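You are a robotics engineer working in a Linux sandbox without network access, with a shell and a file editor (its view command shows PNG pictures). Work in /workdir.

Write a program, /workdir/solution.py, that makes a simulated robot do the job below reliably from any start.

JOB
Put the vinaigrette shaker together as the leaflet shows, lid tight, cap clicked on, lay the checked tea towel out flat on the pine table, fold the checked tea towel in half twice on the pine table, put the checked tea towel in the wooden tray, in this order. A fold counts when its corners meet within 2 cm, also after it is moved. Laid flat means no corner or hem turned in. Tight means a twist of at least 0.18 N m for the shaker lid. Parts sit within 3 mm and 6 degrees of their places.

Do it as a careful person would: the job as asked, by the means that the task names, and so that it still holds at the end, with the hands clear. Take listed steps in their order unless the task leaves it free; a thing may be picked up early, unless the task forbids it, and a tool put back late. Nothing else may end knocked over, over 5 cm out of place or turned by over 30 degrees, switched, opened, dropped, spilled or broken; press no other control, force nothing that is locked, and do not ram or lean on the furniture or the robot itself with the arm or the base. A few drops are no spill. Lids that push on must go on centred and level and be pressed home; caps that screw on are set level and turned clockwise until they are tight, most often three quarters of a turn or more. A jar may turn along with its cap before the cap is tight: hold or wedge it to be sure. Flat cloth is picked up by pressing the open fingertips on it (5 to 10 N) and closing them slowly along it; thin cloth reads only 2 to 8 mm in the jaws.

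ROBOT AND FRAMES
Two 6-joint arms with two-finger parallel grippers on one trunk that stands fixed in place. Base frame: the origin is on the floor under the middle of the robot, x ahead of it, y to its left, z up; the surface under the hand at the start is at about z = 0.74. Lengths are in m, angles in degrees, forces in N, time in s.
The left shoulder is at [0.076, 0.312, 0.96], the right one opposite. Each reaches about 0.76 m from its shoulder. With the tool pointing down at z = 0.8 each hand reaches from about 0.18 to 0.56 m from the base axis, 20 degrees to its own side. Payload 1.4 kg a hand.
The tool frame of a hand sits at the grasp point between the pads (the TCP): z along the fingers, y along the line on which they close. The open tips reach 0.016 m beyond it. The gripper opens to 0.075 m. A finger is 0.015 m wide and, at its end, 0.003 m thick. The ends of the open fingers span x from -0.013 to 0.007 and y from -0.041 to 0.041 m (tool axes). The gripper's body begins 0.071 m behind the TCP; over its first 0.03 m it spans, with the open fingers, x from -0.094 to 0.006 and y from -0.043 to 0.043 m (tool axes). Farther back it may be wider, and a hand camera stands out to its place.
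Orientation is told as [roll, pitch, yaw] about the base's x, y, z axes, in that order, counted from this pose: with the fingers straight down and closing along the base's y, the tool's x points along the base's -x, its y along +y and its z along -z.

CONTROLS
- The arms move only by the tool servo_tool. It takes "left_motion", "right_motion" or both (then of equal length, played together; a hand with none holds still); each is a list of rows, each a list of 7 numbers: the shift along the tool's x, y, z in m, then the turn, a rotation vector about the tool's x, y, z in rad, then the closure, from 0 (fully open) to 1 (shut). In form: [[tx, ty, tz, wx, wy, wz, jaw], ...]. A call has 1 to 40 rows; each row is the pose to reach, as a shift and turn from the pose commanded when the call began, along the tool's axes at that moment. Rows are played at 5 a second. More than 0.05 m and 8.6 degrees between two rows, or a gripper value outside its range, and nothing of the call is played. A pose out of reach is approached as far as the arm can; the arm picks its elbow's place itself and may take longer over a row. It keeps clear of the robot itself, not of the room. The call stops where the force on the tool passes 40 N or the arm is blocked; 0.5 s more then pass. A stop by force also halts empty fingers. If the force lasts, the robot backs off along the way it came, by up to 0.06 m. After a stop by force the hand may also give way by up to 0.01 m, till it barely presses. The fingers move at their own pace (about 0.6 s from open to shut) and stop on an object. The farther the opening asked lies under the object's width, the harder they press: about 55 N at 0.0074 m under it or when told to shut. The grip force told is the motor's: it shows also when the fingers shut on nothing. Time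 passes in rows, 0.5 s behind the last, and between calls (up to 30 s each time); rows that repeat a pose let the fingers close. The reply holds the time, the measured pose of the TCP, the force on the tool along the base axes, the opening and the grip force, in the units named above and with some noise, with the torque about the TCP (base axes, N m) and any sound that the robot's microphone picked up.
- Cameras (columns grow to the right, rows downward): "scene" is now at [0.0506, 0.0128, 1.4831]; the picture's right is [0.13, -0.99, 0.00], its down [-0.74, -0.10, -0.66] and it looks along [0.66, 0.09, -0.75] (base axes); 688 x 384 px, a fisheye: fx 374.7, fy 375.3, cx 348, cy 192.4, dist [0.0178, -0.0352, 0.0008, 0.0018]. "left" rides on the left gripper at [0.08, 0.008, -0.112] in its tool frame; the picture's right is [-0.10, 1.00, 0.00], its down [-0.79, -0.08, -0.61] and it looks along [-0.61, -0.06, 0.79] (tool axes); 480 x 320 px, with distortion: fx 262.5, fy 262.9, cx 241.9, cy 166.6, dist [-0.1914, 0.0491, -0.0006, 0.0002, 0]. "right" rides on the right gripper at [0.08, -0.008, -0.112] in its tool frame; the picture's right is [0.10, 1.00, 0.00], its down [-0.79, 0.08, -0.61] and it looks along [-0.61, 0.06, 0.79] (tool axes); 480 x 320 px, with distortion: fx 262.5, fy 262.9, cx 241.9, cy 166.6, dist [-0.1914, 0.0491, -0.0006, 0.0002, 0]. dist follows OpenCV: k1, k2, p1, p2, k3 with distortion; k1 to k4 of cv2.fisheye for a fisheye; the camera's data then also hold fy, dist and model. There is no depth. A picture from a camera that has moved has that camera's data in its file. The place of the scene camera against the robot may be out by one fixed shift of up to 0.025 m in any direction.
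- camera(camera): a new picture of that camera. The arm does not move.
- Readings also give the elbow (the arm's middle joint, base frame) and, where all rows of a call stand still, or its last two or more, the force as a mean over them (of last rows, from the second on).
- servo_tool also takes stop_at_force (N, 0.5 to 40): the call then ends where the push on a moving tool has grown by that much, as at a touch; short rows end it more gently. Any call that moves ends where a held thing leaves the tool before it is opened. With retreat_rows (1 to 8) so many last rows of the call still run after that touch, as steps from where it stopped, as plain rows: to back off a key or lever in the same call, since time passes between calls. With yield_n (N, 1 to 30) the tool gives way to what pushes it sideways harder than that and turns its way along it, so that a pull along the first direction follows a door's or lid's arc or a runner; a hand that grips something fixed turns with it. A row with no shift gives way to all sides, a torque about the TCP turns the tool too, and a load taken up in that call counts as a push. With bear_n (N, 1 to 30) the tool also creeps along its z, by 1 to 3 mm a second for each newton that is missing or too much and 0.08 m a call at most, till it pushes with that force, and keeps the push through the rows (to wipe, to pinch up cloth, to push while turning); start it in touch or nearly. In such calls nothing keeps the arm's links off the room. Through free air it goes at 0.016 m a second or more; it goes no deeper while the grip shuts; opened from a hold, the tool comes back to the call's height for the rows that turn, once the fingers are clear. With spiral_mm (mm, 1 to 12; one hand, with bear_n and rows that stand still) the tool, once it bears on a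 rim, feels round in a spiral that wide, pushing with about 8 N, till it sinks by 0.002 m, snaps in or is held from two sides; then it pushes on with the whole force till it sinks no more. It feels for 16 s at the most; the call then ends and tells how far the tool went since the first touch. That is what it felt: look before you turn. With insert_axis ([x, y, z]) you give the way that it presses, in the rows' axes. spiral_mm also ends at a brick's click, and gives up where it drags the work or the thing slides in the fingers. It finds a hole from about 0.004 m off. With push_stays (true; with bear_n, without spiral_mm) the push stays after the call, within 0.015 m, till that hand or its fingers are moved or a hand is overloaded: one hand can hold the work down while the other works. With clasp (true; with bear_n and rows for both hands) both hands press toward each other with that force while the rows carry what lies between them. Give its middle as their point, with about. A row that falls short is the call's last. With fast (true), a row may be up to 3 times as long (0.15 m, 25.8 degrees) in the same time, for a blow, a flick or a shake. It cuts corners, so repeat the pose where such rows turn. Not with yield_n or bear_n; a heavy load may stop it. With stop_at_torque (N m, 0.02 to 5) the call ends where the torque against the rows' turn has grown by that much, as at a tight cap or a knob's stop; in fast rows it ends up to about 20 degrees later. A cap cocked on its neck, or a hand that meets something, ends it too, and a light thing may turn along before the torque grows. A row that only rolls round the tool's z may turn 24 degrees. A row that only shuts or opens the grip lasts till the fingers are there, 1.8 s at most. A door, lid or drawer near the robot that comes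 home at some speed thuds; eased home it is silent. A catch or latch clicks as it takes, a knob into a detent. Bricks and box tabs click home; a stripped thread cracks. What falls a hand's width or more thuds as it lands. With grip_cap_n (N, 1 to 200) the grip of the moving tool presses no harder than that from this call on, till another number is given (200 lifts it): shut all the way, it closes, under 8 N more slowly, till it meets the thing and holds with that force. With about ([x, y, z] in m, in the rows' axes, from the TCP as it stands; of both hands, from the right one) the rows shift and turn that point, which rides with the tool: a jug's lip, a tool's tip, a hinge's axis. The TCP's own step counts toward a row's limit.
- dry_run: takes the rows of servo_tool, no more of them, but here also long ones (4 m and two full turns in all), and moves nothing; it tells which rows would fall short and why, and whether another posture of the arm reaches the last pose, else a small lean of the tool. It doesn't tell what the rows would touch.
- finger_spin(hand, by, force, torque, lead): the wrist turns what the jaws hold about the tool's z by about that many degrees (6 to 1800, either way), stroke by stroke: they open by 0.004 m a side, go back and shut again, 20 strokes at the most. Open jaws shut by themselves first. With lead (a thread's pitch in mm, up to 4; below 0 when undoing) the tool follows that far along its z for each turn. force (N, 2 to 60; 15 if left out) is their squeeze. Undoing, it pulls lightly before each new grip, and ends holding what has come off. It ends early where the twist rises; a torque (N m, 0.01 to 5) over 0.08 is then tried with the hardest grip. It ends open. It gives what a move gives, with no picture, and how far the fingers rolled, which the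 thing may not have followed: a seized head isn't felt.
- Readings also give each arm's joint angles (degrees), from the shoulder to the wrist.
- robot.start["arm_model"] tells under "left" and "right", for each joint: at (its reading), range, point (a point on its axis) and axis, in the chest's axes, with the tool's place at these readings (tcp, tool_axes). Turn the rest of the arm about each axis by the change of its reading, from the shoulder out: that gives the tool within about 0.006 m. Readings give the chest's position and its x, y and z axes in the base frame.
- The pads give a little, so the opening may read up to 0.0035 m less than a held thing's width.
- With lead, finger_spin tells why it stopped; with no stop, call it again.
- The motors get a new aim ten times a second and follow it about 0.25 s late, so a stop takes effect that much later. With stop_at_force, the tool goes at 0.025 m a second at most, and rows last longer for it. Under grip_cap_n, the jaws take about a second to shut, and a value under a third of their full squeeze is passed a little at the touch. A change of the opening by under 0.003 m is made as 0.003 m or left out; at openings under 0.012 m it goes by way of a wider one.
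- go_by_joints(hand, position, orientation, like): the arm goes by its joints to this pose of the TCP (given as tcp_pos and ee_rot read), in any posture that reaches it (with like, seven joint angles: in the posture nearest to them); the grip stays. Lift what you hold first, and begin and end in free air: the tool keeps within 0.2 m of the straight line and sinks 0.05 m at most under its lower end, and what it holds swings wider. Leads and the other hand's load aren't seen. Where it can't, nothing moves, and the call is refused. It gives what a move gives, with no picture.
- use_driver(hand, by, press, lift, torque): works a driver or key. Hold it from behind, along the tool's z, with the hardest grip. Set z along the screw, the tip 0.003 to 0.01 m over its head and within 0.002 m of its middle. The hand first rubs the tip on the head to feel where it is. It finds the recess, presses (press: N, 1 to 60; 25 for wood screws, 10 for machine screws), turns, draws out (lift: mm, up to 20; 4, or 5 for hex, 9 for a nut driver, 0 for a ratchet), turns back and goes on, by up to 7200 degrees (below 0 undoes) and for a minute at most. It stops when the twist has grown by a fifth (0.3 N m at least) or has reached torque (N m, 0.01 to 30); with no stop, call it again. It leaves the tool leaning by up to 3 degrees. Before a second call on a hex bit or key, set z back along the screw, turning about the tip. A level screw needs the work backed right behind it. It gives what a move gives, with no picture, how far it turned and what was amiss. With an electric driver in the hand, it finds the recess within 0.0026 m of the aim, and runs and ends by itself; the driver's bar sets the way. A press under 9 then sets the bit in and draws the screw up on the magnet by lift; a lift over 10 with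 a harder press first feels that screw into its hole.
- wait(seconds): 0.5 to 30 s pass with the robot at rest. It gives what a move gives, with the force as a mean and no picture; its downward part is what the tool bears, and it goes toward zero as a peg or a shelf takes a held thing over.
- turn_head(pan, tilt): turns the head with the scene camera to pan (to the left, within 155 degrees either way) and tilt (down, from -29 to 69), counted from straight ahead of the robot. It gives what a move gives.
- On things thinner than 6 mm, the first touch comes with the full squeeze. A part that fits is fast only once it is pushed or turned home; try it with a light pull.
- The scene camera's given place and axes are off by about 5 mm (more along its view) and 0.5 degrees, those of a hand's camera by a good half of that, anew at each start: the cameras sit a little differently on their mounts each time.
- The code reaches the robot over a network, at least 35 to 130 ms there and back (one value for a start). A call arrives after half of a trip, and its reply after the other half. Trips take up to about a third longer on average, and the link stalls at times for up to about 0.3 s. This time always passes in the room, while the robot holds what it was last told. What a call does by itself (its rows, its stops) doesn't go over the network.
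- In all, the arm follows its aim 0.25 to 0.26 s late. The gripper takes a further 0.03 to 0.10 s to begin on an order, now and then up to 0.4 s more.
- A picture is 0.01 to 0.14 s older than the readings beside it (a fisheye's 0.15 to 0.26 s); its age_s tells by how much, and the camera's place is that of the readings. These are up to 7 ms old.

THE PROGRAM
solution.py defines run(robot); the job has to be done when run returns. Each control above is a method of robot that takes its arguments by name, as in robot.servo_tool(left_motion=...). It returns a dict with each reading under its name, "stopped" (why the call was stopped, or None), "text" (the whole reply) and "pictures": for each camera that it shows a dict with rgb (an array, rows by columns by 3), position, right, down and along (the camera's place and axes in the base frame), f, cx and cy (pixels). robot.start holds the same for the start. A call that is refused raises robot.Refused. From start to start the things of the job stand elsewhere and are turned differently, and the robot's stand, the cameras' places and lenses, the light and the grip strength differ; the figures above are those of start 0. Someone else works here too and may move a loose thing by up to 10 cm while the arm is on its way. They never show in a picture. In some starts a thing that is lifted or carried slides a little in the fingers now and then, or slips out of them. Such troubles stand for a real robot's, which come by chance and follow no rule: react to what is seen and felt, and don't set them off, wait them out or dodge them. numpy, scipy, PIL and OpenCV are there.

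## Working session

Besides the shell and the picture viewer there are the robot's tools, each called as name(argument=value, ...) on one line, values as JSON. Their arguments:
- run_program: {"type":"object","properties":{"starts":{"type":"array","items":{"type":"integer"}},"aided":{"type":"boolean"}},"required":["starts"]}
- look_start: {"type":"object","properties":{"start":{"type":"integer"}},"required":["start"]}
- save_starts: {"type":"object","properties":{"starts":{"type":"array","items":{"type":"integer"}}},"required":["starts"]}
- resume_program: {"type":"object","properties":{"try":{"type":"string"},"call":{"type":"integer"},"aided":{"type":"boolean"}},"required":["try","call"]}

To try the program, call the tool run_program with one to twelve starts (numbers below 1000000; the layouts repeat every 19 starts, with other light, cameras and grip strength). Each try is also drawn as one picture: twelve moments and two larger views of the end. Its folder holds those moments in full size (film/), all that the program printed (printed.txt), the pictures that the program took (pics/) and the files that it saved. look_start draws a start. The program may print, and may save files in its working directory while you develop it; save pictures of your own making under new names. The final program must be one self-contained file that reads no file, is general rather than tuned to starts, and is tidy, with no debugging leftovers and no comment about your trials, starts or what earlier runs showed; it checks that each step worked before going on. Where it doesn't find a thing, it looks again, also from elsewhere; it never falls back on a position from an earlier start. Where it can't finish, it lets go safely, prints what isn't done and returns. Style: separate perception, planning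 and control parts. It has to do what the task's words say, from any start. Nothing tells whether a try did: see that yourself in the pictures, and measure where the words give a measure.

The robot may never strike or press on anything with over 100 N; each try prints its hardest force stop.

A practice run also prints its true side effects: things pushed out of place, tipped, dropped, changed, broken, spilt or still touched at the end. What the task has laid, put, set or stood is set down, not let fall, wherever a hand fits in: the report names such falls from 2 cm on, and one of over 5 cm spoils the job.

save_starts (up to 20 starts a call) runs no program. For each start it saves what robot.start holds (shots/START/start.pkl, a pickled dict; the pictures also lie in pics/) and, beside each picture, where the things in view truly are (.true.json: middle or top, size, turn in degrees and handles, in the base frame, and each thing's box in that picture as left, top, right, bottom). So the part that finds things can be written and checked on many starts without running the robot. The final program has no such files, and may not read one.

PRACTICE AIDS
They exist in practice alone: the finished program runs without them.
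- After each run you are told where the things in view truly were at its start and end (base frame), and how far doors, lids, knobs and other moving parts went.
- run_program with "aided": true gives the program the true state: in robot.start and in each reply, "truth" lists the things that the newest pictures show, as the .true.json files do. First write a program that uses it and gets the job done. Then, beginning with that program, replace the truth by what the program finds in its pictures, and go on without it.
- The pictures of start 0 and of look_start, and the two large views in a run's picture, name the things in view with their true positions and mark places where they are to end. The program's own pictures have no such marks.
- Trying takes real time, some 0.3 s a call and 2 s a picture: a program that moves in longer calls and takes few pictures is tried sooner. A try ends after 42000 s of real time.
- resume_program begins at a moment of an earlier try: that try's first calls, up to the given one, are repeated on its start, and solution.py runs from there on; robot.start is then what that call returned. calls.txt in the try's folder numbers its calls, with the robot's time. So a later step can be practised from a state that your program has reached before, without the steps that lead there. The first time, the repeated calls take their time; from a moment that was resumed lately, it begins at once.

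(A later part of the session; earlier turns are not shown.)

```bash
cd /workdir/dev; python3 - <<'E'
from ed import *
sub('32_cloth_planning.py','def plan_slide(arms, start, goal, room):','def plan_slide(arms, start, goal, thickness, room):')
sub('32_cloth_planning.py','TABLE + 0.003)]]','TABLE + thickness)]]')
sub('32_cloth_planning.py','np.argsort(costs)[:10]','np.argsort(costs)[:16]')
sub('64_stow.py','def slide(self, start, goal):','def slide(self, start, goal, thickness=0.0):')
sub('64_stow.py','plan_slide(self.rig.arms, start, goal, self.room)','plan_slide(self.rig.arms, start, goal, thickness, self.room)')
sub('64_stow.py','self.press({arm: poses[0].raised(-0.003)}, 8)','self.press({arm: poses[0]}, 8)')
sub('64_stow.py','self.rig.follow({arm: poses[first:first + 2]}','self.rig.follow({arm: [pose.raised(0.004) for pose in poses[first:first + 2]]}')
sub('64_stow.py','replace(home, yaw=board.yaw + turn))','replace(home, yaw=board.yaw + turn), BOARD_HEIGHT)')
E
B='S=job.measure(0)
def sl(a,b,th=0):
    t=time.process_time(); arm,P=plan_slide(rig.arms,a,b,th,job.room); print(a.centre,round(a.yaw),b.centre,round(b.yaw),round(time.process_time()-t,1),"spot",mm(a.axes@(P[0].to_base(TIPS)[:2]-a.centre)),[(mm(p.to_base(TIPS)[:2]),round(yaw_of(p)),round(norm(lean_of(p)))) for p in P[::3]]); Stower.slide(job,a,b,th)
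    if a.size is QUARTERED and abs(a.yaw)<30:
        sl(replace(b,yaw=b.yaw+15),replace(b,centre=b.centre+(0.06,0))); sl(replace(b,yaw=b.yaw+15),b); h=job.layout.board; sl(replace(h,centre=h.centre+(0.03,-0.04)),h,0.007)
        raise SystemExit
job.slide=sl
job.square_up(S)'
for c in 175:Stower346 176:Stower878 188:Stower343; do python3 dry.py y0.py Stower "$B" 135_start$c 2>&1 | tail -6; done
cat > d5.py <<'E'
from fake import *
for d in sorted(glob.glob('/workdir/runs/135_*')):
    r=d.split('/')[-1]; rig=FakeRig(r,'insert_strainer'); layout,parts=rig.extra; n=rig.L['states']['insert_strainer'][0]
    vs=[v for v in rig.L['views'] if v.call>n]; sol_dev.TRUTH.update(vs[1].truth); t=time.time()
    p,s=fit_any_way(parts[BOTTLE],[Cues(v,layout) for v in vs[:len(close_viewpoints(rig.left,parts[BOTTLE],Room(layout,parts.values())))]],layout.board); print(r,round(s,2),verdict(p),round(time.time()-t,1),end=' ')
    job=object.__new__(ShakerJob); job.rig,job.arm,job.layout,job.parts,job.held=rig,rig.left,layout,parts,None; rig.view=vs[0]
    keepf={k:getattr(sol_dev,k) for k in ('fit_any_way','fit_part','fit_held','holds')}
    sol_dev.fit_any_way=sol_dev.fit_part=sol_dev.fit_held=lambda p,*a,**k:(p,1.0); sol_dev.holds=lambda *a:True
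    job.slip_on=lambda pose,above: rig.straight({job.arm:pose}); job.lower=lambda pose,*a,**k: rig.straight({job.arm:pose}); job.twist=lambda r:True
    try:
        for st in job.steps(): st()
        print('ok',rig.rows, end=' ')
        for k in (CAP,LID,STRAINER):
            keepf['fit_any_way'](standing(k,vec(0.35,0.3,0.747)),[Cues(v,layout) for v in vs[:2]],layout.board) if r.endswith('171') else 0
        vars(sol_dev).update(keepf)
        if r.endswith(('171','173')):
            for k in (CAP,LID,STRAINER,BOTTLE,SHAKER,OPEN_SHAKER):
                try: job.parts.pop(k,None); job.locate(k)
                except Trouble as e: print(e,end=';')
        s=Stower(rig,layout,job.parts.values()); h=layout.board; s.slide(replace(h,centre=h.centre+(0.03,-0.04)),h,0.007); print()
    except Exception: print(traceback.format_exc()[-500:])
    vars(sol_dev).update(keepf)
E
time python3 d5.py
```

```text
    ~~~~~~~~~~^^^^^^^^^^^^^^^^^^^^^^^^^^^^^^^^^^^^^^^^^^^^^^^^^^^^^^^^^^^^^^^^^^^^^^^^^^^^^^^^^^^^^^^^^^^^^^
  File "<string>", line 5, in sl
  File "<string>", line 3, in sl
  File "/tmp/sol_dev.py", line 1947, in plan_slide
    raise Trouble("there is no way to slide it there")
sol_dev.Trouble: there is no way to slide it there
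    ~~~~~~~~~~^^^^^^^^^^^^^^^^^^^^^^^^^^^^^^^^^^^^^^^^^^^^^^^^^^^^^^^^^^^^^^^^^^^^^^^^^^^^^^^^^^^^^^^^^^^^^^
  File "<string>", line 5, in sl
  File "<string>", line 3, in sl
  File "/tmp/sol_dev.py", line 1947, in plan_slide
    raise Trouble("there is no way to slide it there")
sol_dev.Trouble: there is no way to slide it there
    ~~~~~~~~~~^^^^^^^^^^^^^^^^^^^^^^^^^^^^^^^^^^^^^^^^^^^^^^^^^^^^^^^^^^^^^^^^^^^^^^^^^^^^^^^^^^^^^^^^^^^^^^
  File "<string>", line 5, in sl
  File "<string>", line 3, in sl
  File "/tmp/sol_dev.py", line 1947, in plan_slide
    raise Trouble("there is no way to slide it there")
sol_dev.Trouble: there is no way to slide it thereTraceback (most recent call last):
  File "/workdir/dev/d5.py", line 3, in <module>
    r=d.split('/')[-1]; rig=FakeRig(r,'insert_strainer'); layout,parts=rig.extra; n=rig.L['states']['insert_strainer'][0]
                            ~~~~~~~^^^^^^^^^^^^^^^^^^^^^
  File "/workdir/dev/fake.py", line 5, in __init__
    s.L=load_log(run); st=unplain(pickle.loads(s.L['states'][cp][1])); s.arms,s.scene_error,s.extra=st; s.left,s.right=s.arms; s.sounds=[]; s.time=0; s.rows=0; sol_dev.RIG[0]=s; s.views=[]; s.room=None; s.worst=1
                                               ~~~~~~~~~~~~~^^^^
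KeyError: 'insert_strainer'

real	0m0.609s
user	0m0.726s
sys	0m0.053s
```

```bash
cd /workdir/dev; ls; wc -l src/*; cat d5.py; cat z1.py
```

```text
a.py
a1.py
a2.py
a3.py
a4.py
a5.py
a6.py
a7.py
a8.py
a9.py
b.py
b2.py
b3.py
b4.py
base0.py
base1.py
base2.py
build.py
c1.py
c2.py
c3.py
c4.py
c5.py
c6.py
c7.py
cam.py
corners.pkl
d1.py
d2.py
d3.py
d4.py
d5.py
d6.py
d7.py
d8.py
d9.py
data.py
dbg.py
dry.pkl
dry.py
e.py
e1.py
e2.py
e3.py
e4.py
e5.py
e6.py
e7.py
e8.py
ed.py
env.py
err.pkl
err_005_start17.pkl
err_005_start3.pkl
f1.py
f2.py
f3.py
fake.py
fk.py
fk2.py
g1.py
g2.py
h1.py
h2.py
kin.py
layouts.pkl
lint.py
m1.py
mc.py
mk.sh
mont.py
o1.py
o2.py
o3.py
ortho.py
overviews.pkl
p.py
p0.py
p1.py
p10.py
p11.py
p12.py
p2.py
p3.py
p4.py
p5.py
p6.py
p7.py
p8.py
p9.py
pairs.pkl
q.py
q1.py
q2.py
q3.py
q4.py
q5.py
q6.py
r1.py
r2.py
replay.py
s1.py
s2.py
src
src_bak_038
src_bak_064
src_bak_074
src_bak_101
src_bak_101b
src_bak_103
src_bak_104
src_bak_107
src_bak_108
src_bak_109
src_bak_128
src_bak_134
src_bak_135
t.sh
t1.py
t2.py
t3.py
t4.py
t5.py
t6.py
t7.py
t8.py
t9.py
tr.sh
uvs.py
v1.py
v2.py
v3.py
v4.py
v5.py
v6.py
v7.py
v8.py
v9.py
w1.py
w2.py
w3.py
x1.py
x10.py
x11.py
x12.py
x13.py
x14.py
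x15.py
x2.py
x3.py
x4.py
x5.py
x6.py
x7.py
x8.py
x9.py
xd.py
xf.py
xg.py
xh.py
xi.py
xj.py
xk.py
xl.py
xm.py
xn.py
xo.py
xp.py
xs.py
xt.py
xu.py
xv.py
y0.py
y1.py
y2.py
y3.py
y4.py
y5.py
y6.py
y7.py
y8.py
y9.py
z.py
z1.py
z2.py
zz.sh
   224 src/10_geometry.py
   257 src/20_view.py
   104 src/22_calibration.py
    77 src/23_layout.py
   406 src/24_parts.py
   266 src/26_cloth.py
   344 src/30_planning.py
   321 src/32_cloth_planning.py
   283 src/40_control.py
    56 src/50_job.py
   381 src/52_shaker.py
   478 src/60_towel.py
   248 src/62_folds.py
    94 src/64_stow.py
    55 src/70_run.py
  3594 total
from fake import *
for d in sorted(glob.glob('/workdir/runs/135_*')):
    r=d.split('/')[-1]; rig=FakeRig(r,'insert_strainer'); layout,parts=rig.extra; n=rig.L['states']['insert_strainer'][0]
    vs=[v for v in rig.L['views'] if v.call>n]; sol_dev.TRUTH.update(vs[1].truth); t=time.time()
    p,s=fit_any_way(parts[BOTTLE],[Cues(v,layout) for v in vs[:len(close_viewpoints(rig.left,parts[BOTTLE],Room(layout,parts.values())))]],layout.board); print(r,round(s,2),verdict(p),round(time.time()-t,1),end=' ')
    job=object.__new__(ShakerJob); job.rig,job.arm,job.layout,job.parts,job.held=rig,rig.left,layout,parts,None; rig.view=vs[0]
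    keepf={k:getattr(sol_dev,k) for k in ('fit_any_way','fit_part','fit_held','holds')}
    sol_dev.fit_any_way=sol_dev.fit_part=sol_dev.fit_held=lambda p,*a,**k:(p,1.0); sol_dev.holds=lambda *a:True
    job.slip_on=lambda pose,above: rig.straight({job.arm:pose}); job.lower=lambda pose,*a,**k: rig.straight({job.arm:pose}); job.twist=lambda r:True
    try:
        for st in job.steps(): st()
        print('ok',rig.rows, end=' ')
        for k in (CAP,LID,STRAINER):
            keepf['fit_any_way'](standing(k,vec(0.35,0.3,0.747)),[Cues(v,layout) for v in vs[:2]],layout.board) if r.endswith('171') else 0
        vars(sol_dev).update(keepf)
        if r.endswith(('171','173')):
            for k in (CAP,LID,STRAINER,BOTTLE,SHAKER,OPEN_SHAKER):
                try: job.parts.pop(k,None); job.locate(k)
                except Trouble as e: print(e,end=';')
        s=Stower(rig,layout,job.parts.values()); h=layout.board; s.slide(replace(h,centre=h.centre+(0.03,-0.04)),h,0.007); print()
    except Exception: print(traceback.format_exc()[-500:])
    vars(sol_dev).update(keepf)
real_run=run; _repeated=repeated; _print=print; FAILED=[]
def print(s,*a):
    if str(s)[0] in '[r' or str(s).startswith(('Stopped','It may')): _print(s,*a)
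def repeated(rig,step,recover,tries):
    if tries<6: return _repeated(rig,step,recover,tries)
    try:
        if not FAILED: _repeated(rig,step,recover,4)
    except Exception: FAILED.append(1); trace('SHAKER FAILED',traceback.format_exc()[-250:],level=0); withdraw(rig)
def body(robot):
    global RNG
    RNG=np.random.default_rng(int(robot.start['pictures']['scene']['rgb'].sum())); real_run(robot)
```

```bash
cd /workdir/dev; cat src/64_stow.py src/70_run.py
```

```text
class Stower(ClothHandler):
    """Moves the folded towel into the tray without letting it hang. The sheet's axis runs from its corners to its crease."""

    ROOM, NEAREST, BITE, LIFT = 0.12, 0.295, 0.02, 0.05

    def slide(self, start, goal, thickness=0.0):
        """Presses on a flat thing and slides it from one Slab to another."""
        arm, poses = plan_slide(self.rig.arms, start, goal, thickness, self.room)
        self.rig.follow({arm: [overhead(arm, poses[0]), poses[0].raised(0.025)]}, gap=0.008)
        self.press({arm: poses[0]}, 8)
        for first in (1, 3, 5):
            push = arm.load + UP * np.clip(0.6 * (arm.force[2] - 7), -3, 3)
            self.rig.follow({arm: [pose.raised(0.004) for pose in poses[first:first + 2]]}, pace=0.012, push={arm: push}, free=False)
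            trace("slid", arm.force, mm(arm.pose.p - arm.target.p)); spy("sliding"); trace("sl", fold_truth(start.yaw + wrap(goal.yaw - start.yaw) * (first + 1) / 6))  #DBG
        self.rig.relax(arm)
        self.release(arm, gap=0.008)
        park(self.rig, arm)

    def square_up(self, sheet):
        """Brings the towel to lie beside the tray, with its crease toward it. It is turned on a wide arc, so that it is never pushed."""
        self.layout.follow_tray(self.rig.look())
        tray = self.layout.tray
        x, y, _ = tray.at(0, TRAY_SIZE[1] / 2 + self.ROOM + sheet.half(0))
        place = Slab(vec(max(x, self.NEAREST), y), tray.yaw - 90, QUARTERED)
        for leeway in (1, 1, 1, 1.3, 1.6, 2):
            now = Slab(sheet.at(0, 0)[:2], sheet.yaw, QUARTERED)
            trace("square", mm(now.centre - place.centre), round(place.yaw - now.yaw), fold_truth(sheet.yaw))  #DBG
            if max(abs(place.yaw - now.yaw) / 9, norm(place.centre - now.centre) / 0.022) < leeway:
                return sheet
            self.slide(now, replace(place, centre=vec(self.NEAREST, y)) if abs(place.yaw - now.yaw) > 55 else place)
            sheet = self.measure(0.25 * now.yaw + 0.75 * place.yaw)
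        raise Trouble("the folded towel does not slide into place")

    def take_crease(self, sheet):
        """Slides a finger under the middle of the crease and shuts the hand. Tells whether it holds all four layers."""
        right, inward, edge = self.rig.right, -heading(sheet.yaw), sheet.at(sheet.size[0] / 2, 0)
        way = rotation(UP * 25) @ inward
        start = scooping(edge - way * 0.025 + inward * 0.01, sheet.yaw + 90, 0.04)
        self.rig.travel(right, start.raised(0.04), hold=0)
        sag = self.press_on({right: start}, 0.04, 4.5, 0.005)[right]
        spy("edge", right)  #DBG
        for step, push in ((0, 0.8 * way - 2 * UP), (0.03, 1.5 * (way - UP))):
            self.rig.straight({right: right.pose.shifted(way * step)}, pace=0.005, least=2, push={right: push}, free=False, stop_at_force=15)
        spy("under", right); trace("under", mm((right.pose.p - start.p) @ inward - 0.013), fold_truth(sheet.yaw), mm(C().mean(0)))  #DBG
        self.rig.straight({right: right.pose.raised(0.003)}, least=2, free=False)
        self.work_jaws({right: right.target.shifted(-right.target.R[:, 1] * 0.01)}, 0, rows=4)
        self.grips[right] = Grip(station_of(right), sheet.yaw + 180, sag)
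        spy("shut", right); trace("shut", right.opening, fold_truth(sheet.yaw), level=0)  #DBG
        return right.opening > 0.002

    def leave_crease(self):
        right = self.rig.right
        self.grips.clear()
        self.work_jaws({right: right.target}, 0.022, rows=4)
        self.rig.straight({right: right.target.backed(0.035)}, pace=0.006, hold=0)
        self.release(right, gap=0.022)
        park(self.rig, right)

    def draw_in(self):
        """Draws the towel low over the tray's wall."""
        right, tray, wall = self.rig.right, self.layout.tray, TRAY_SIZE[1] / 2
        way = [(wall + self.ROOM - 0.01, 0.028), (wall + 0.07, self.LIFT), (wall, self.LIFT), (0.05, self.LIFT), (0, 0.9 * self.LIFT),
               (self.BITE + 0.02 - wall, 0.03)]
        self.carry({right: [self.grips[right].station(tray.at(0.005, across, TABLE + height), tray.yaw + 90, heading(tray.yaw - 90) * 10)
                            for across, height in way]}, 0.01)

    def stow(self, sheet):
        for _ in range(3):
            sheet = self.square_up(sheet)
            mark(f"turned{ncall()}", self)  #DBG
            if self.take_crease(sheet):
                break
            self.leave_crease()
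            sheet = Sheet(self.survey(), sheet.yaw)
        else:
            raise Trouble("the folded towel is not to be taken by its crease")
        self.draw_in()
        self.leave_crease()
        sheet = self.checked(self.layout.tray.yaw - 90, QUARTERED, "the folds have come apart on the way into the tray")
        trace("in tray", mm(self.layout.tray.distance(sheet.cloth.contour).max()), level=0)  #DBG
        if self.layout.tray.distance(sheet.cloth.contour).max() > 0.008:
            raise Untidy("the towel hangs over the tray's wall")

    def restore_board(self):
        """Slides the board back if the towel has dragged it along."""
        home = self.layout.board
        for _ in range(3):
            board = find_board(self.rig.look())
            turn = board and wrap(home.yaw - board.yaw, 180)
            if board is None or norm(board.centre - home.centre) < 0.035 and abs(turn) < 20:
                return
            self.slide(board, replace(home, yaw=board.yaw + turn), BOARD_HEIGHT)


def repeated(rig, step, recover, tries):
    """Does a step, and after a setback recovers and begins it again."""
    while tries and rig.has_time(-700):
        try:
            return step()
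        except SETBACKS as trouble:
            report(trouble)
            recover()
            tries -= 1
    raise GaveUp("a step keeps failing")


def stages(rig):
    """Does the job, and yields the name of each stage as it is begun."""
    yield STAGES[0]
    layout, views = repeated(rig, lambda: calibrate(rig), lambda: withdraw(rig), 3)
    shaker = ShakerJob(rig, layout, views)
    PARTS[0] = shaker.parts  #DBG
    for step in shaker.steps():
        checkpoint(step.__name__, rig, (layout, shaker.parts))  #DBG
        repeated(rig, step, shaker.free_hands, 6)
    withdraw(rig)
    rig.look(); trace("shaker", round(rig.time), truths("lid", "cap"), level=0)  #DBG
    spreader, first, second, stower = (kind(rig, layout, shaker.parts.values()) for kind in (Spreader, FirstFold, SecondFold, Stower))
    for attempt in itertools.count():
        yield STAGES[1]
        sheet = spreader.spread(anew=attempt > 0)
        trace("flat", round(rig.time), terse(mm(C()[:, 2] - TABLE), *sides()[1:8:2]), level=0)  #DBG
        with contextlib.suppress(*SETBACKS):
            yield STAGES[2]
            sheet = second.persist(second.fold, first.persist(first.fold, sheet, OPEN), HALVED)
            yield STAGES[3]
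            stower.persist(stower.stow, sheet, QUARTERED)
            break
    yield STAGES[4]
    repeated(rig, stower.restore_board, stower.free_hands, 2)


STAGES = ("put the shaker together", "lay the towel out flat", "fold the towel twice", "put the towel in the tray",
          "see that the board is in its place")


def run(robot):
    rig, stage = Rig(robot), STAGES[0]
    try:
        for stage in stages(rig):
            print(f"Next: {stage}.")
    except GaveUp as reason:
        print(f"Stopped, as {reason}. Not done: {'; '.join(STAGES[STAGES.index(stage):])}.")
    else:
        print("The job is done.")
    finally:
        withdraw(rig)
```

```bash
cd /workdir/dev; cat src/50_job.py src/52_shaker.py; cat fake.py dry.py
```

```text
# ======================================================================================
# The job
# ======================================================================================

SETBACKS = Trouble, ArithmeticError, AttributeError, LookupError, TypeError, ValueError


def report(trouble):
    print(f"Setback: {trouble}.")
    trace("TROUBLE", round(RIG[0].time), str(trouble)[:50], [f.name for f in traceback.extract_tb(trouble.__traceback__)[2:5]], level=0); isinstance(trouble, Trouble) or trace(traceback.format_exc())  #DBG


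def park(rig, *arms):
    rig.follow({arm: [parking(arm)] for arm in arms or rig.arms}, pace=0.04, gap=WIDEST)


def withdraw(rig):
    """Opens the hands, takes them up and parks them, from wherever a trouble has left them."""
    for arm in sorted(rig.arms, key=lambda arm: -arm.pose.p[2]):
        for _ in range(3):
            with contextlib.suppress(Trouble):
                if norm(arm.pose.p - parking(arm).p) > 0.03 or arm.gap < WIDEST:
                    rig.grip([arm], WIDEST)
                    rig.travel(arm, parking(arm))
                break


def calibrate(rig):
    """Calibrates arms and cameras. Returns the table's layout and the views of the board."""
    park(rig)
    rig.call("turn_head", pan=0, tilt=58)
    overview = rig.look()
    board, tray = find_board(overview), find_tray(overview)
    if board is None or tray is None:
        raise Trouble("the board or the tray is not to be seen")
    fit = Calibration(rig.arms, board, tray)
    fit.add(None, overview, fit.BOARD, fit.TRAY)
    tours = {rig.right: [(pose, fit.TRAY) for pose in tray_viewpoints(rig.right, tray)], rig.left: []}
    for arm, tour in tours.items():
        for pose, slab in tour + [(pose, fit.BOARD) for pose in board_viewpoints(arm, board)]:
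            rig.follow({arm: [pose]}, hold=3)
            fit.add(arm, rig.look(arm), slab)
        park(rig, arm)
    fit.solve((40, 25, 12, 6), [fit.BOARD])
    fit.solve((16, 10, 6, 3, 3), [fit.BOARD, fit.TRAY])
    trace("calibrated", fit.x.round(1), [fit.support(arm) for arm in (None, *rig.arms)])  #DBG
    keep("fit", rig.arms, board, tray)  #DBG
    rig.scene_error = fit.scene_error(fit.x)
    for arm in rig.arms:
        arm.errors, arm.mount = fit.errors(arm, fit.x), fit.mount(arm, fit.x)
    for shot in fit.shots:
        shot.view.pose = fit.camera(shot.arm, shot.view, fit.x)
    layout = Layout(overview, fit.slab(fit.BOARD, fit.x), fit.slab(fit.TRAY, fit.x))
    return layout, [shot.view for shot in fit.shots if fit.BOARD in shot.cues]


def holds(arm, kind):
    """Whether the opening is that of fingers which have a proper hold of this kind of part."""
    least, most = (0.023, 0.0276) if kind is CAP else (1.6 * kind.radius - 0.003, 2 * kind.radius + 0.004)
    return least < arm.opening < most


class PartHandler:
    """Finds, carries and sets down the shaker's parts with the left hand."""

    def __init__(self, rig, layout, views):
        self.rig, self.arm, self.layout = rig, rig.left, layout
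        self.parts = find_parts((BOTTLE, STRAINER, LID, CAP), views, layout)
        self.held, self.taken_at = None, None

    def room(self, *without):
        return Room(self.layout, [part for kind, part in self.parts.items() if kind not in without])

    def shot(self):
        return Cues(self.rig.look(self.arm), self.layout)

    def shots_of(self, part):
        shots = []
        for pose in close_viewpoints(self.arm, part, self.room()):
            self.rig.travel(self.arm, pose, hold=3, gap=WIDEST)
            shots.append(self.shot())
        return shots

    def search(self, kind):
        """Yields where a part may be: where it was, then what views from near the board suggest, then views from all over."""
        if kind in self.parts:
            yield self.parts.pop(kind)
        views, known = [], [part for part in self.parts.values() if part.pose.p[2] < TABLE + 0.05]
        for wide in (False, True):
            for pose in search_viewpoints(self.arm, self.layout.board, wide):
                self.rig.travel(self.arm, pose, hold=3)
                views.append(self.rig.look(self.arm))
            park(self.rig, self.arm)
            views.append(self.rig.look())
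            for _ in range(4 if wide else 1):
                if part := find_parts([kind], views, self.layout, known).get(kind):
                    known.append(part)
                    yield part

    def locate(self, kind):
        """Measures a loose part from close by, and searches for it if it is not where it was."""
        fits = []
        for guess in self.search(kind):
            part, support = fit_any_way(guess, self.shots_of(guess), self.layout.board)
            trace("located", kind.name, support, part.middle, part.tilt, verdict(part))  #DBG
            fits.append((-support if support > 0.8 * kind.doubt else math.inf, part))
            if support > kind.doubt:
                break
        if (part := best(fits)) is None:
            raise Trouble(f"the {kind.name} is not to be found")
        self.parts[kind] = part
        return part

    def grasp(self, kind, pose):
        """Takes hold of a part with the tool at this pose, after a last look at it."""
        rig, arm, part = self.rig, self.arm, self.parts[kind]
        if pose is None:
            raise Trouble(f"there is no way to take the {kind.name}")
        rig.travel(arm, pose.raised(0.04), hold=3, gap=gap_for(kind))
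        spread = vec(4, 4, 4 if 60 < part.tilt < 120 else 2 if kind is SHAKER else 0.5, 1, 1)
        seen, support = fit_part(part, [self.shot()], spread, (8, 5, 3, 2))
        shift = at_height(seen.middle - part.middle, 0)
        trace("last look", support, (seen.middle - part.middle) * 1000)  #DBG
        if support < (0.55 if part.tilt > 10 else 0.7) * kind.doubt or norm(shift) > 0.01:
            raise Trouble(f"the {kind.name} is no longer where it was")
        pose = pose.shifted(shift)
        rig.straight({arm: pose.raised(0.006)}, pace=0.012)
        rig.settle({arm: pose.raised(0.006)}, within=0.0025)
        rig.straight({arm: pose}, least=3)
        grip = grip_on(part, arm.pose.shifted(-shift))
        rig.grip([arm], 2 * kind.radius, rows=7, hold=0, grip_cap_n=GRASPS[kind].force)
        rig.grip([arm], 0, hold=5)
        trace("gripped", arm.opening, (arm.pose.p - pose.p) * 1000)  #DBG
        if not holds(arm, kind):
            self.let_go(kind)
            raise Trouble(f"the {kind.name} is not in the fingers as it should be")
        self.held, self.taken_at = Part(kind, grip), pose
        del self.parts[kind]

    def pick(self, kind, pose):
        self.grasp(kind, pose)
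        self.rig.straight({self.arm: self.arm.target.raised(0.04)}, pace=0.012)

    def in_hand(self, hand=None):
        return Part(self.held.kind, (hand or self.arm.pose).then(self.held.pose))

    def measure_held(self, shot):
        """Brings the place of the held part in the fingers up to date."""
        part = self.in_hand(shot.view.hand)
        seen, support = fit_held(part, shot)
        trace("held", support, shot.view.hand.to_local(seen.middle) * 1000, angle_between(seen.axis, part.axis), verdict(seen))  #DBG
        if support > 0.7 * part.kind.doubt:
            self.held = Part(part.kind, shot.view.hand.inverse().then(seen.pose))

    def carry(self, goal, target=None, roll=None):
        """Brings the held part over its goal, which lies on the part `target` if one is given.

        Looks at both there and returns the tool's pose that sets it down.
        """
        kind, room = self.held.kind, self.room(target.kind) if target else self.room()
        pose = None
        for rise in (0.06 if target else 0.03, None):
            pose = plan_placing(self.arm, self.held.pose, goal, room, roll) or (None if target else pose)
            if pose is None:
                raise Trouble(f"there is no way to set the {kind.name} down")
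            if rise is None:
                return pose
            roll = self.arm.joints_for(pose)[5]
            self.rig.travel(self.arm, overhead(self.arm, pose, pose.p[2] + rise), hold=3)
            shot = self.shot()
            self.measure_held(shot)
            if target:
                shot.hide(self.in_hand(shot.view.hand))
                seen, support = fit_part(target, [shot], vec(3, 3, 0.3, 0.1, 0.1), (8, 5, 3, 2))
                shift = at_height(seen.middle - target.middle, 0)
                trace("target", support, shift * 1000, verdict(seen))  #DBG
                if support < 0.6 * target.kind.doubt or norm(shift) > 0.01:
                    raise Trouble(f"the {target.kind.name} is no longer where it was")
                goal = Part(kind, goal.pose.shifted(shift))

    def lower(self, pose, force, above=0.012):
        """Goes down through a pose till the tool bears on something. Returns its height over the pose."""
        rig, arm = self.rig, self.arm
        rig.straight({arm: pose.raised(above)}, pace=0.012)
        rig.settle({arm: pose.raised(above)})
        for height in np.arange(above - 0.004, -0.02, -0.004):
            rig.straight({arm: pose.raised(height)}, pace=0.004, free=False)
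            if arm.force[2] > force:
                break
        trace("lowered", (arm.pose.p - pose.p) * 1000, arm.force)  #DBG
        return arm.pose.p[2] - pose.p[2]

    def push(self, force):
        """Presses straight down from where the tool bears."""
        arm = self.arm
        here = arm.target.raised(arm.pose.p[2] - arm.target.p[2]) if not arm.load.any() else arm.target
        self.rig.follow({arm: [here]}, push={arm: -UP * force}, least=4)
        if (lacking := force - arm.force[2]) > 4:
            self.rig.follow({arm: [here]}, push={arm: -UP * (force + min(lacking, 10))}, least=2, free=False)
        trace("pushed", (arm.pose.p - here.p) * 1000, arm.force)  #DBG

    def slip_on(self, pose, above):
        """Lowers the held part over a neck; where it catches on the rim, tries a little aside."""
        for ahead, aside in ((0, 0), (1, 0), (-1, 0), (0, 1), (0, -1)):
            shift = at_height(pose.R @ vec(ahead, aside, 0), 0) * 0.0025
            if self.lower(pose.shifted(shift), 5, above) < 0.006:
                return
        raise Trouble(f"the {self.held.kind.name} catches on the rim")

    def let_go(self, kind):
        rig, arm = self.rig, self.arm
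        if self.held:
            self.parts[kind], self.held = self.in_hand(), None
        rig.relax(arm)
        rig.grip([arm], gap_for(kind), rows=3)
        rig.straight({arm: leant_into_reach(arm, arm.target.backed(0.03).raised(0.015), 1) or arm.target}, pace=0.012)

    def put(self, goal, roll=None):
        """Sets the held part down on the table or the board."""
        self.lower(self.carry(goal, roll=roll), 4)
        part = self.in_hand()
        self.let_go(goal.kind)
        self.parts[goal.kind] = resting(part if goal.fallen else part_at(goal.kind, part.middle), at_height(part.middle, goal.surface()[:, 2].min()))

    def upright(self, kind):
        """Measures a loose part, and first stands it up if it has fallen."""
        for _ in range(5):
            part = self.locate(kind)
            if not part.fallen:
                return part
            move = plan_raising(self.arm, part, self.room(kind))
            self.pick(kind, move and move.grasp)
            self.put(move.goal, self.arm.joints_for(move.placing)[5])
        raise Trouble(f"the {kind.name} does not stay upright")

    def put_back(self):
        """Sets the held part down on a free place: upright if that can be done, else as it was taken."""
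        kind, room = self.held.kind, self.room()
        self.rig.travel(self.arm, overhead(self.arm, self.arm.target))
        try:
            self.put(standing(kind, next(sites(self.arm, room, self.in_hand()))))
        except Dropped:
            raise
        except Trouble:
            self.rig.travel(self.arm, self.taken_at.raised(0.03))
            self.lower(self.taken_at, 4)
            self.let_go(kind)


class ShakerJob(PartHandler):
    """Assembles the shaker; the right hand holds the bottle for the last twist."""

    TIGHT = 0.28

    def steps(self):
        return self.insert_strainer, self.start_lid, self.tighten_lid, self.fit_cap

    def free_hands(self):
        """Sets down whatever is held, so that a step can be begun again."""
        with contextlib.suppress(Trouble):
            if self.rig.right.gap < WIDEST:
                self.release_bottle()
        for _ in range(2):
            with contextlib.suppress(Trouble):
                if self.held and holds(self.arm, self.held.kind):
                    self.put_back()
        self.held = None
        withdraw(self.rig)

    def base(self, kind, leeway=math.inf):
        """The bottle with what is on it so far, standing level and freshly measured.

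        It is moved to a good site if that is more than `leeway` off, or if it stands in the way to a fallen part.
        """
        for _ in range(3):
            base, room = self.upright(kind), self.room(kind)
            site = plan_stand(self.arm, room) if kind is SHAKER else next(sites(self.arm, room, base))
            if leeway < math.inf and any(part.fallen and norm((part.middle - base.middle)[:2]) < 0.1 for part in self.parts.values()):
                leeway = 0.02
            if base.tilt < 5 and norm(base.pose.p - site) < leeway:
                return base
            self.pick(kind, plan_grasp(self.arm, base, room))
            self.put(standing(kind, site))
            leeway = math.inf
        raise Trouble(f"the {kind.name} does not stand")

    def join(self, base, part, whole):
        """Takes note that a part has become one with its base."""
        del self.parts[base.kind], self.parts[part.kind]
        self.parts[whole] = standing(whole, at_height(part.pose.p, base.pose.p[2]))

    def bring(self, seat, target, roll=None):
        """Fetches a part and returns the tool's pose that seats it, with the part held over that."""
        part = self.upright(seat.kind)
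        self.pick(seat.kind, plan_grasp(self.arm, part, self.room(seat.kind)))
        return self.carry(seat, target, roll)

    def inspect(self, seat):
        """The part that was fitted to this seat, with how far it lies off: sideways and upward."""
        self.parts.pop(seat.kind, None)
        part, support = fit_part(seat, self.shots_of(seat), vec(6, 6, 5, 10, 10))
        offset = part.middle - seat.middle
        trace("inspected", seat.kind.name, support, offset * 1000, part.tilt, verdict(part))  #DBG
        if support < 0.85 * seat.kind.doubt:
            raise Trouble(f"the {seat.kind.name} is not on the shaker")
        self.parts[seat.kind] = part
        return part, norm(offset[:2]), offset[2]

    def press(self, part, force, gap):
        """Presses a fitted part with the fingertips, one of them on its higher side."""
        arm = self.arm
        out = arm.outward(part.top)
        yaw = out + wrap(bearing(part.axis) + 90 - out, 180) * (part.tilt > 3)
        pose = reaching(arm, part.top, yaw).backed(0.016)
        self.rig.travel(arm, pose.raised(0.025), gap=gap, grip_cap_n=10)
        self.lower(pose, 4)
        self.push(force)
        self.rig.relax(arm)
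        self.rig.straight({arm: pose.raised(0.03)}, pace=0.012)

    def take_off(self, part):
        """Lifts off a part that sits askew, so that the step can be begun again."""
        self.pick(part.kind, plan_grasp(self.arm, part, self.room(part.kind, BOTTLE, SHAKER)))
        raise Trouble(f"the {part.kind.name} does not go home")

    def press_home(self, seat, forces, gap):
        for force in (*forces, None):
            part, aside, above = self.inspect(seat)
            if aside < 0.004 and above < (0.0018 if force else 0.0035) and part.tilt < 5:
                return part
            if force is None or aside > 0.01:
                self.take_off(part)
            self.press(part, force, gap)

    def insert_strainer(self):
        bottle = self.base(BOTTLE, 0.02)
        seat = standing(STRAINER, bottle.at(STRAINER_SEAT))
        self.lower(self.bring(seat, bottle), 5, above=0.017)
        self.let_go(STRAINER)
        self.join(bottle, self.press_home(seat, (14, 20, 25), 0.026), OPEN_SHAKER)

    def stroke(self, angle):
        """Turns the held lid clockwise, pressed so that the bottle does not turn along."""
        rig, arm = self.rig, self.arm
        self.push(18)
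        z0 = arm.pose.p[2]  #DBG
        rig.follow({arm: screwing(arm, self.in_hand(arm.target).middle, angle) or [arm.target]}, push={arm: -UP * 18})
        trace("stroke", (arm.pose.p[2] - z0) * 1000, arm.q[5], arm.force, arm.torque)  #DBG

    def run_down(self):
        self.stroke(2 * STROKE)
        self.let_go(self.held.kind)

    def start_lid(self):
        bottle = self.base(OPEN_SHAKER, 0.5)
        seat = standing(LID, bottle.at(LID_SEAT + 1.5 * THREAD_PITCH))
        self.slip_on(self.bring(seat, bottle, -STROKE), 0.024)
        for _ in range(3):
            self.run_down()
            lid, _, above = self.inspect(seat)
            if above < 0.003 and lid.tilt < 6:
                return self.join(bottle, lid, SHAKER)
            self.grasp(LID, screwing_grasp(self.arm, seat.at(GRASPS[LID].height), -1))
            self.stroke(-2 * STROKE)
        raise Trouble("the lid sits cocked")

    def take_by_lid(self):
        point = self.base(SHAKER).at(GRASPS[SHAKER].height + 0.002)
        self.grasp(SHAKER, screwing_grasp(self.arm, point))

    def tighten_lid(self):
        """Runs the lid down, then lifts the shaker to where the right hand can hold the bottle."""
        rig, left, right = self.rig, self.rig.left, self.rig.right
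        self.take_by_lid()
        self.run_down()
        self.take_by_lid()
        rig.straight({left: left.target.raised(0.04)}, pace=0.012)
        rig.travel(left, screwing_grasp(left, MEETING))
        hold = bottle_hold(right, self.in_hand())
        rig.follow({right: [hold.backed(0.07).raised(0.06), hold.backed(0.07)]}, gap=WIDEST)
        rig.straight({right: hold}, pace=0.015)
        rig.grip([right], 0, hold=7, grip_cap_n=40)
        trace("holding", right.opening, right.force, left.force, left.torque, right.torque)  #DBG
        if not holds(right, BOTTLE):
            raise Trouble("the right hand has not got hold of the bottle")
        tight = any(self.twist(regrip) for regrip in (False, True, True))
        self.release_bottle()
        self.put(standing(SHAKER, plan_stand(left, self.room())))
        if not tight:
            raise Trouble("the lid does not come tight")

    def twist(self, regrip):
        """Turns the lid in small steps against the right hand. Tells whether both felt it come tight."""
        rig, left, right = self.rig, self.rig.left, self.rig.right
        if regrip:
            rig.grip([left], WIDEST, rows=2)
            rig.follow({left: screwing(left, self.in_hand(left.target).middle, -STROKE - left.q[5])})
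            rig.grip([left], 0, hold=7)
        idle = np.array([left.torque[2], -right.torque[2]])
        while poses := screwing(left, self.in_hand(left.target).middle, 5):
            rig.follow({left: poses}, free=False)
            twist = np.array([left.torque[2], -right.torque[2]]) - idle
            trace("twist", left.q[5], twist, level=1 if twist.max() > 0.15 else 2)  #DBG
            if twist.min() > self.TIGHT:
                rig.follow({left: screwing(left, self.in_hand(left.target).middle, -4)}, free=False)
                return True
        return False

    def release_bottle(self):
        rig, right = self.rig, self.rig.right
        rig.grip([right], WIDEST, rows=3)
        rig.straight({right: right.target.backed(0.07)}, pace=0.015)
        rig.follow({right: [right.target.raised(0.06), parking(right)]})

    def fit_cap(self):
        shaker = self.base(SHAKER, 0.15)
        seat = standing(CAP, shaker.at(CAP_SEAT))
        self.slip_on(self.bring(seat, shaker), 0.02)
        self.rig.sounds.clear()
        for force in (12, 18, 24, 30):
            clicked = self.clicked()
            self.push(force)
            if clicked:
                break
        self.let_go(CAP)
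        cap, aside, above = self.inspect(seat)
        if aside < 0.004 and not self.clicked():
            self.press(cap, 33, 0.0)
            cap, aside, above = self.inspect(seat)
        if aside > 0.006 or max(aside, above) > 0.003 and not self.clicked():
            self.take_off(cap)
        self.join(shaker, cap, SHAKER)

    def clicked(self):
        return any("snap" in sound or "click" in sound for sound in self.rig.sounds)
"""A kinematic stand-in that replays one scene picture, to catch plain errors in motion code."""
from env import *
class FakeRig(Rig):
    def __init__(s,run,cp='cal'):
        s.L=load_log(run); st=unplain(pickle.loads(s.L['states'][cp][1])); s.arms,s.scene_error,s.extra=st; s.left,s.right=s.arms; s.sounds=[]; s.time=0; s.rows=0; sol_dev.RIG[0]=s; s.views=[]; s.room=None; s.worst=1
    def _servo(s,arms,motions,options):
        s.rows+=len(next(iter(motions.values())))
        for a in arms: a.q=a.goal.copy(); a.opening=max(a.gap,0.004); a.force=-a.load*1.2
        return False
    def play(s,tracks,**o):
        if s.room:
            for a,steps in tracks.items():
                for st in steps:
                    P=a.chain.true_pose(st.q,a.errors); c=s.room.distance(P.to_base(gripper_points(st.gap)))
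                    if c<0.005: print('  close',a.name,P.p,round(c,3)); break
        return Rig.play(s,tracks,**o)
    def look(s,arm=None): return s.view
def body_gap(arm,q): return body_gaps(arm.chain.balls(q)).min()
def guard_play(s,tracks,**o):
    n=len(next(iter(tracks.values()))); g=[arm_gap(s.arms,{a:a.chain.true_pose(tracks[a][k].q,a.errors) for a in tracks}) for k in range(n)]; b=[body_gap(a,st.q) for a in tracks for st in tracks[a]]
    if min(g)<0.028 or min(b)<0.003: print('  guard',round(min(g),3),np.argmin(g),n,round(min(b),3),[tracks[a][-1] and a.chain.forward(tracks[a][-1].q).p for a in tracks])
    return _play(s,tracks,**o)
_play=FakeRig.play; FakeRig.play=guard_play
"""dry.py LIB CLASS 'body' RUN:CHECKPOINT : runs a body on a kinematic robot that always sees the checkpoint's scene picture"""
from fake import *
run,cp=sys.argv[4].split(':'); run=glob.glob(f'/workdir/runs/{run}*')[0].split('/')[-1]
rig=FakeRig(run,cp); layout,parts=rig.extra[:2]; job=getattr(sol_dev,sys.argv[2])(rig,layout,parts.values()); L,R=rig.arms; sol_dev.PARTS[0]=parts
rig.view=[v for v in rig.L['views'] if v.fisheye and v.call<=rig.L['states'][cp][0]][-1]; sol_dev.TRUTH.update(rig.view.truth); rig.room=job.room
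g=vars(sol_dev); g.update(job=job,rig=rig,L=L,R=R); exec(open(sys.argv[1]).read(),g); exec(sys.argv[3],g); print('rows',rig.rows)
```

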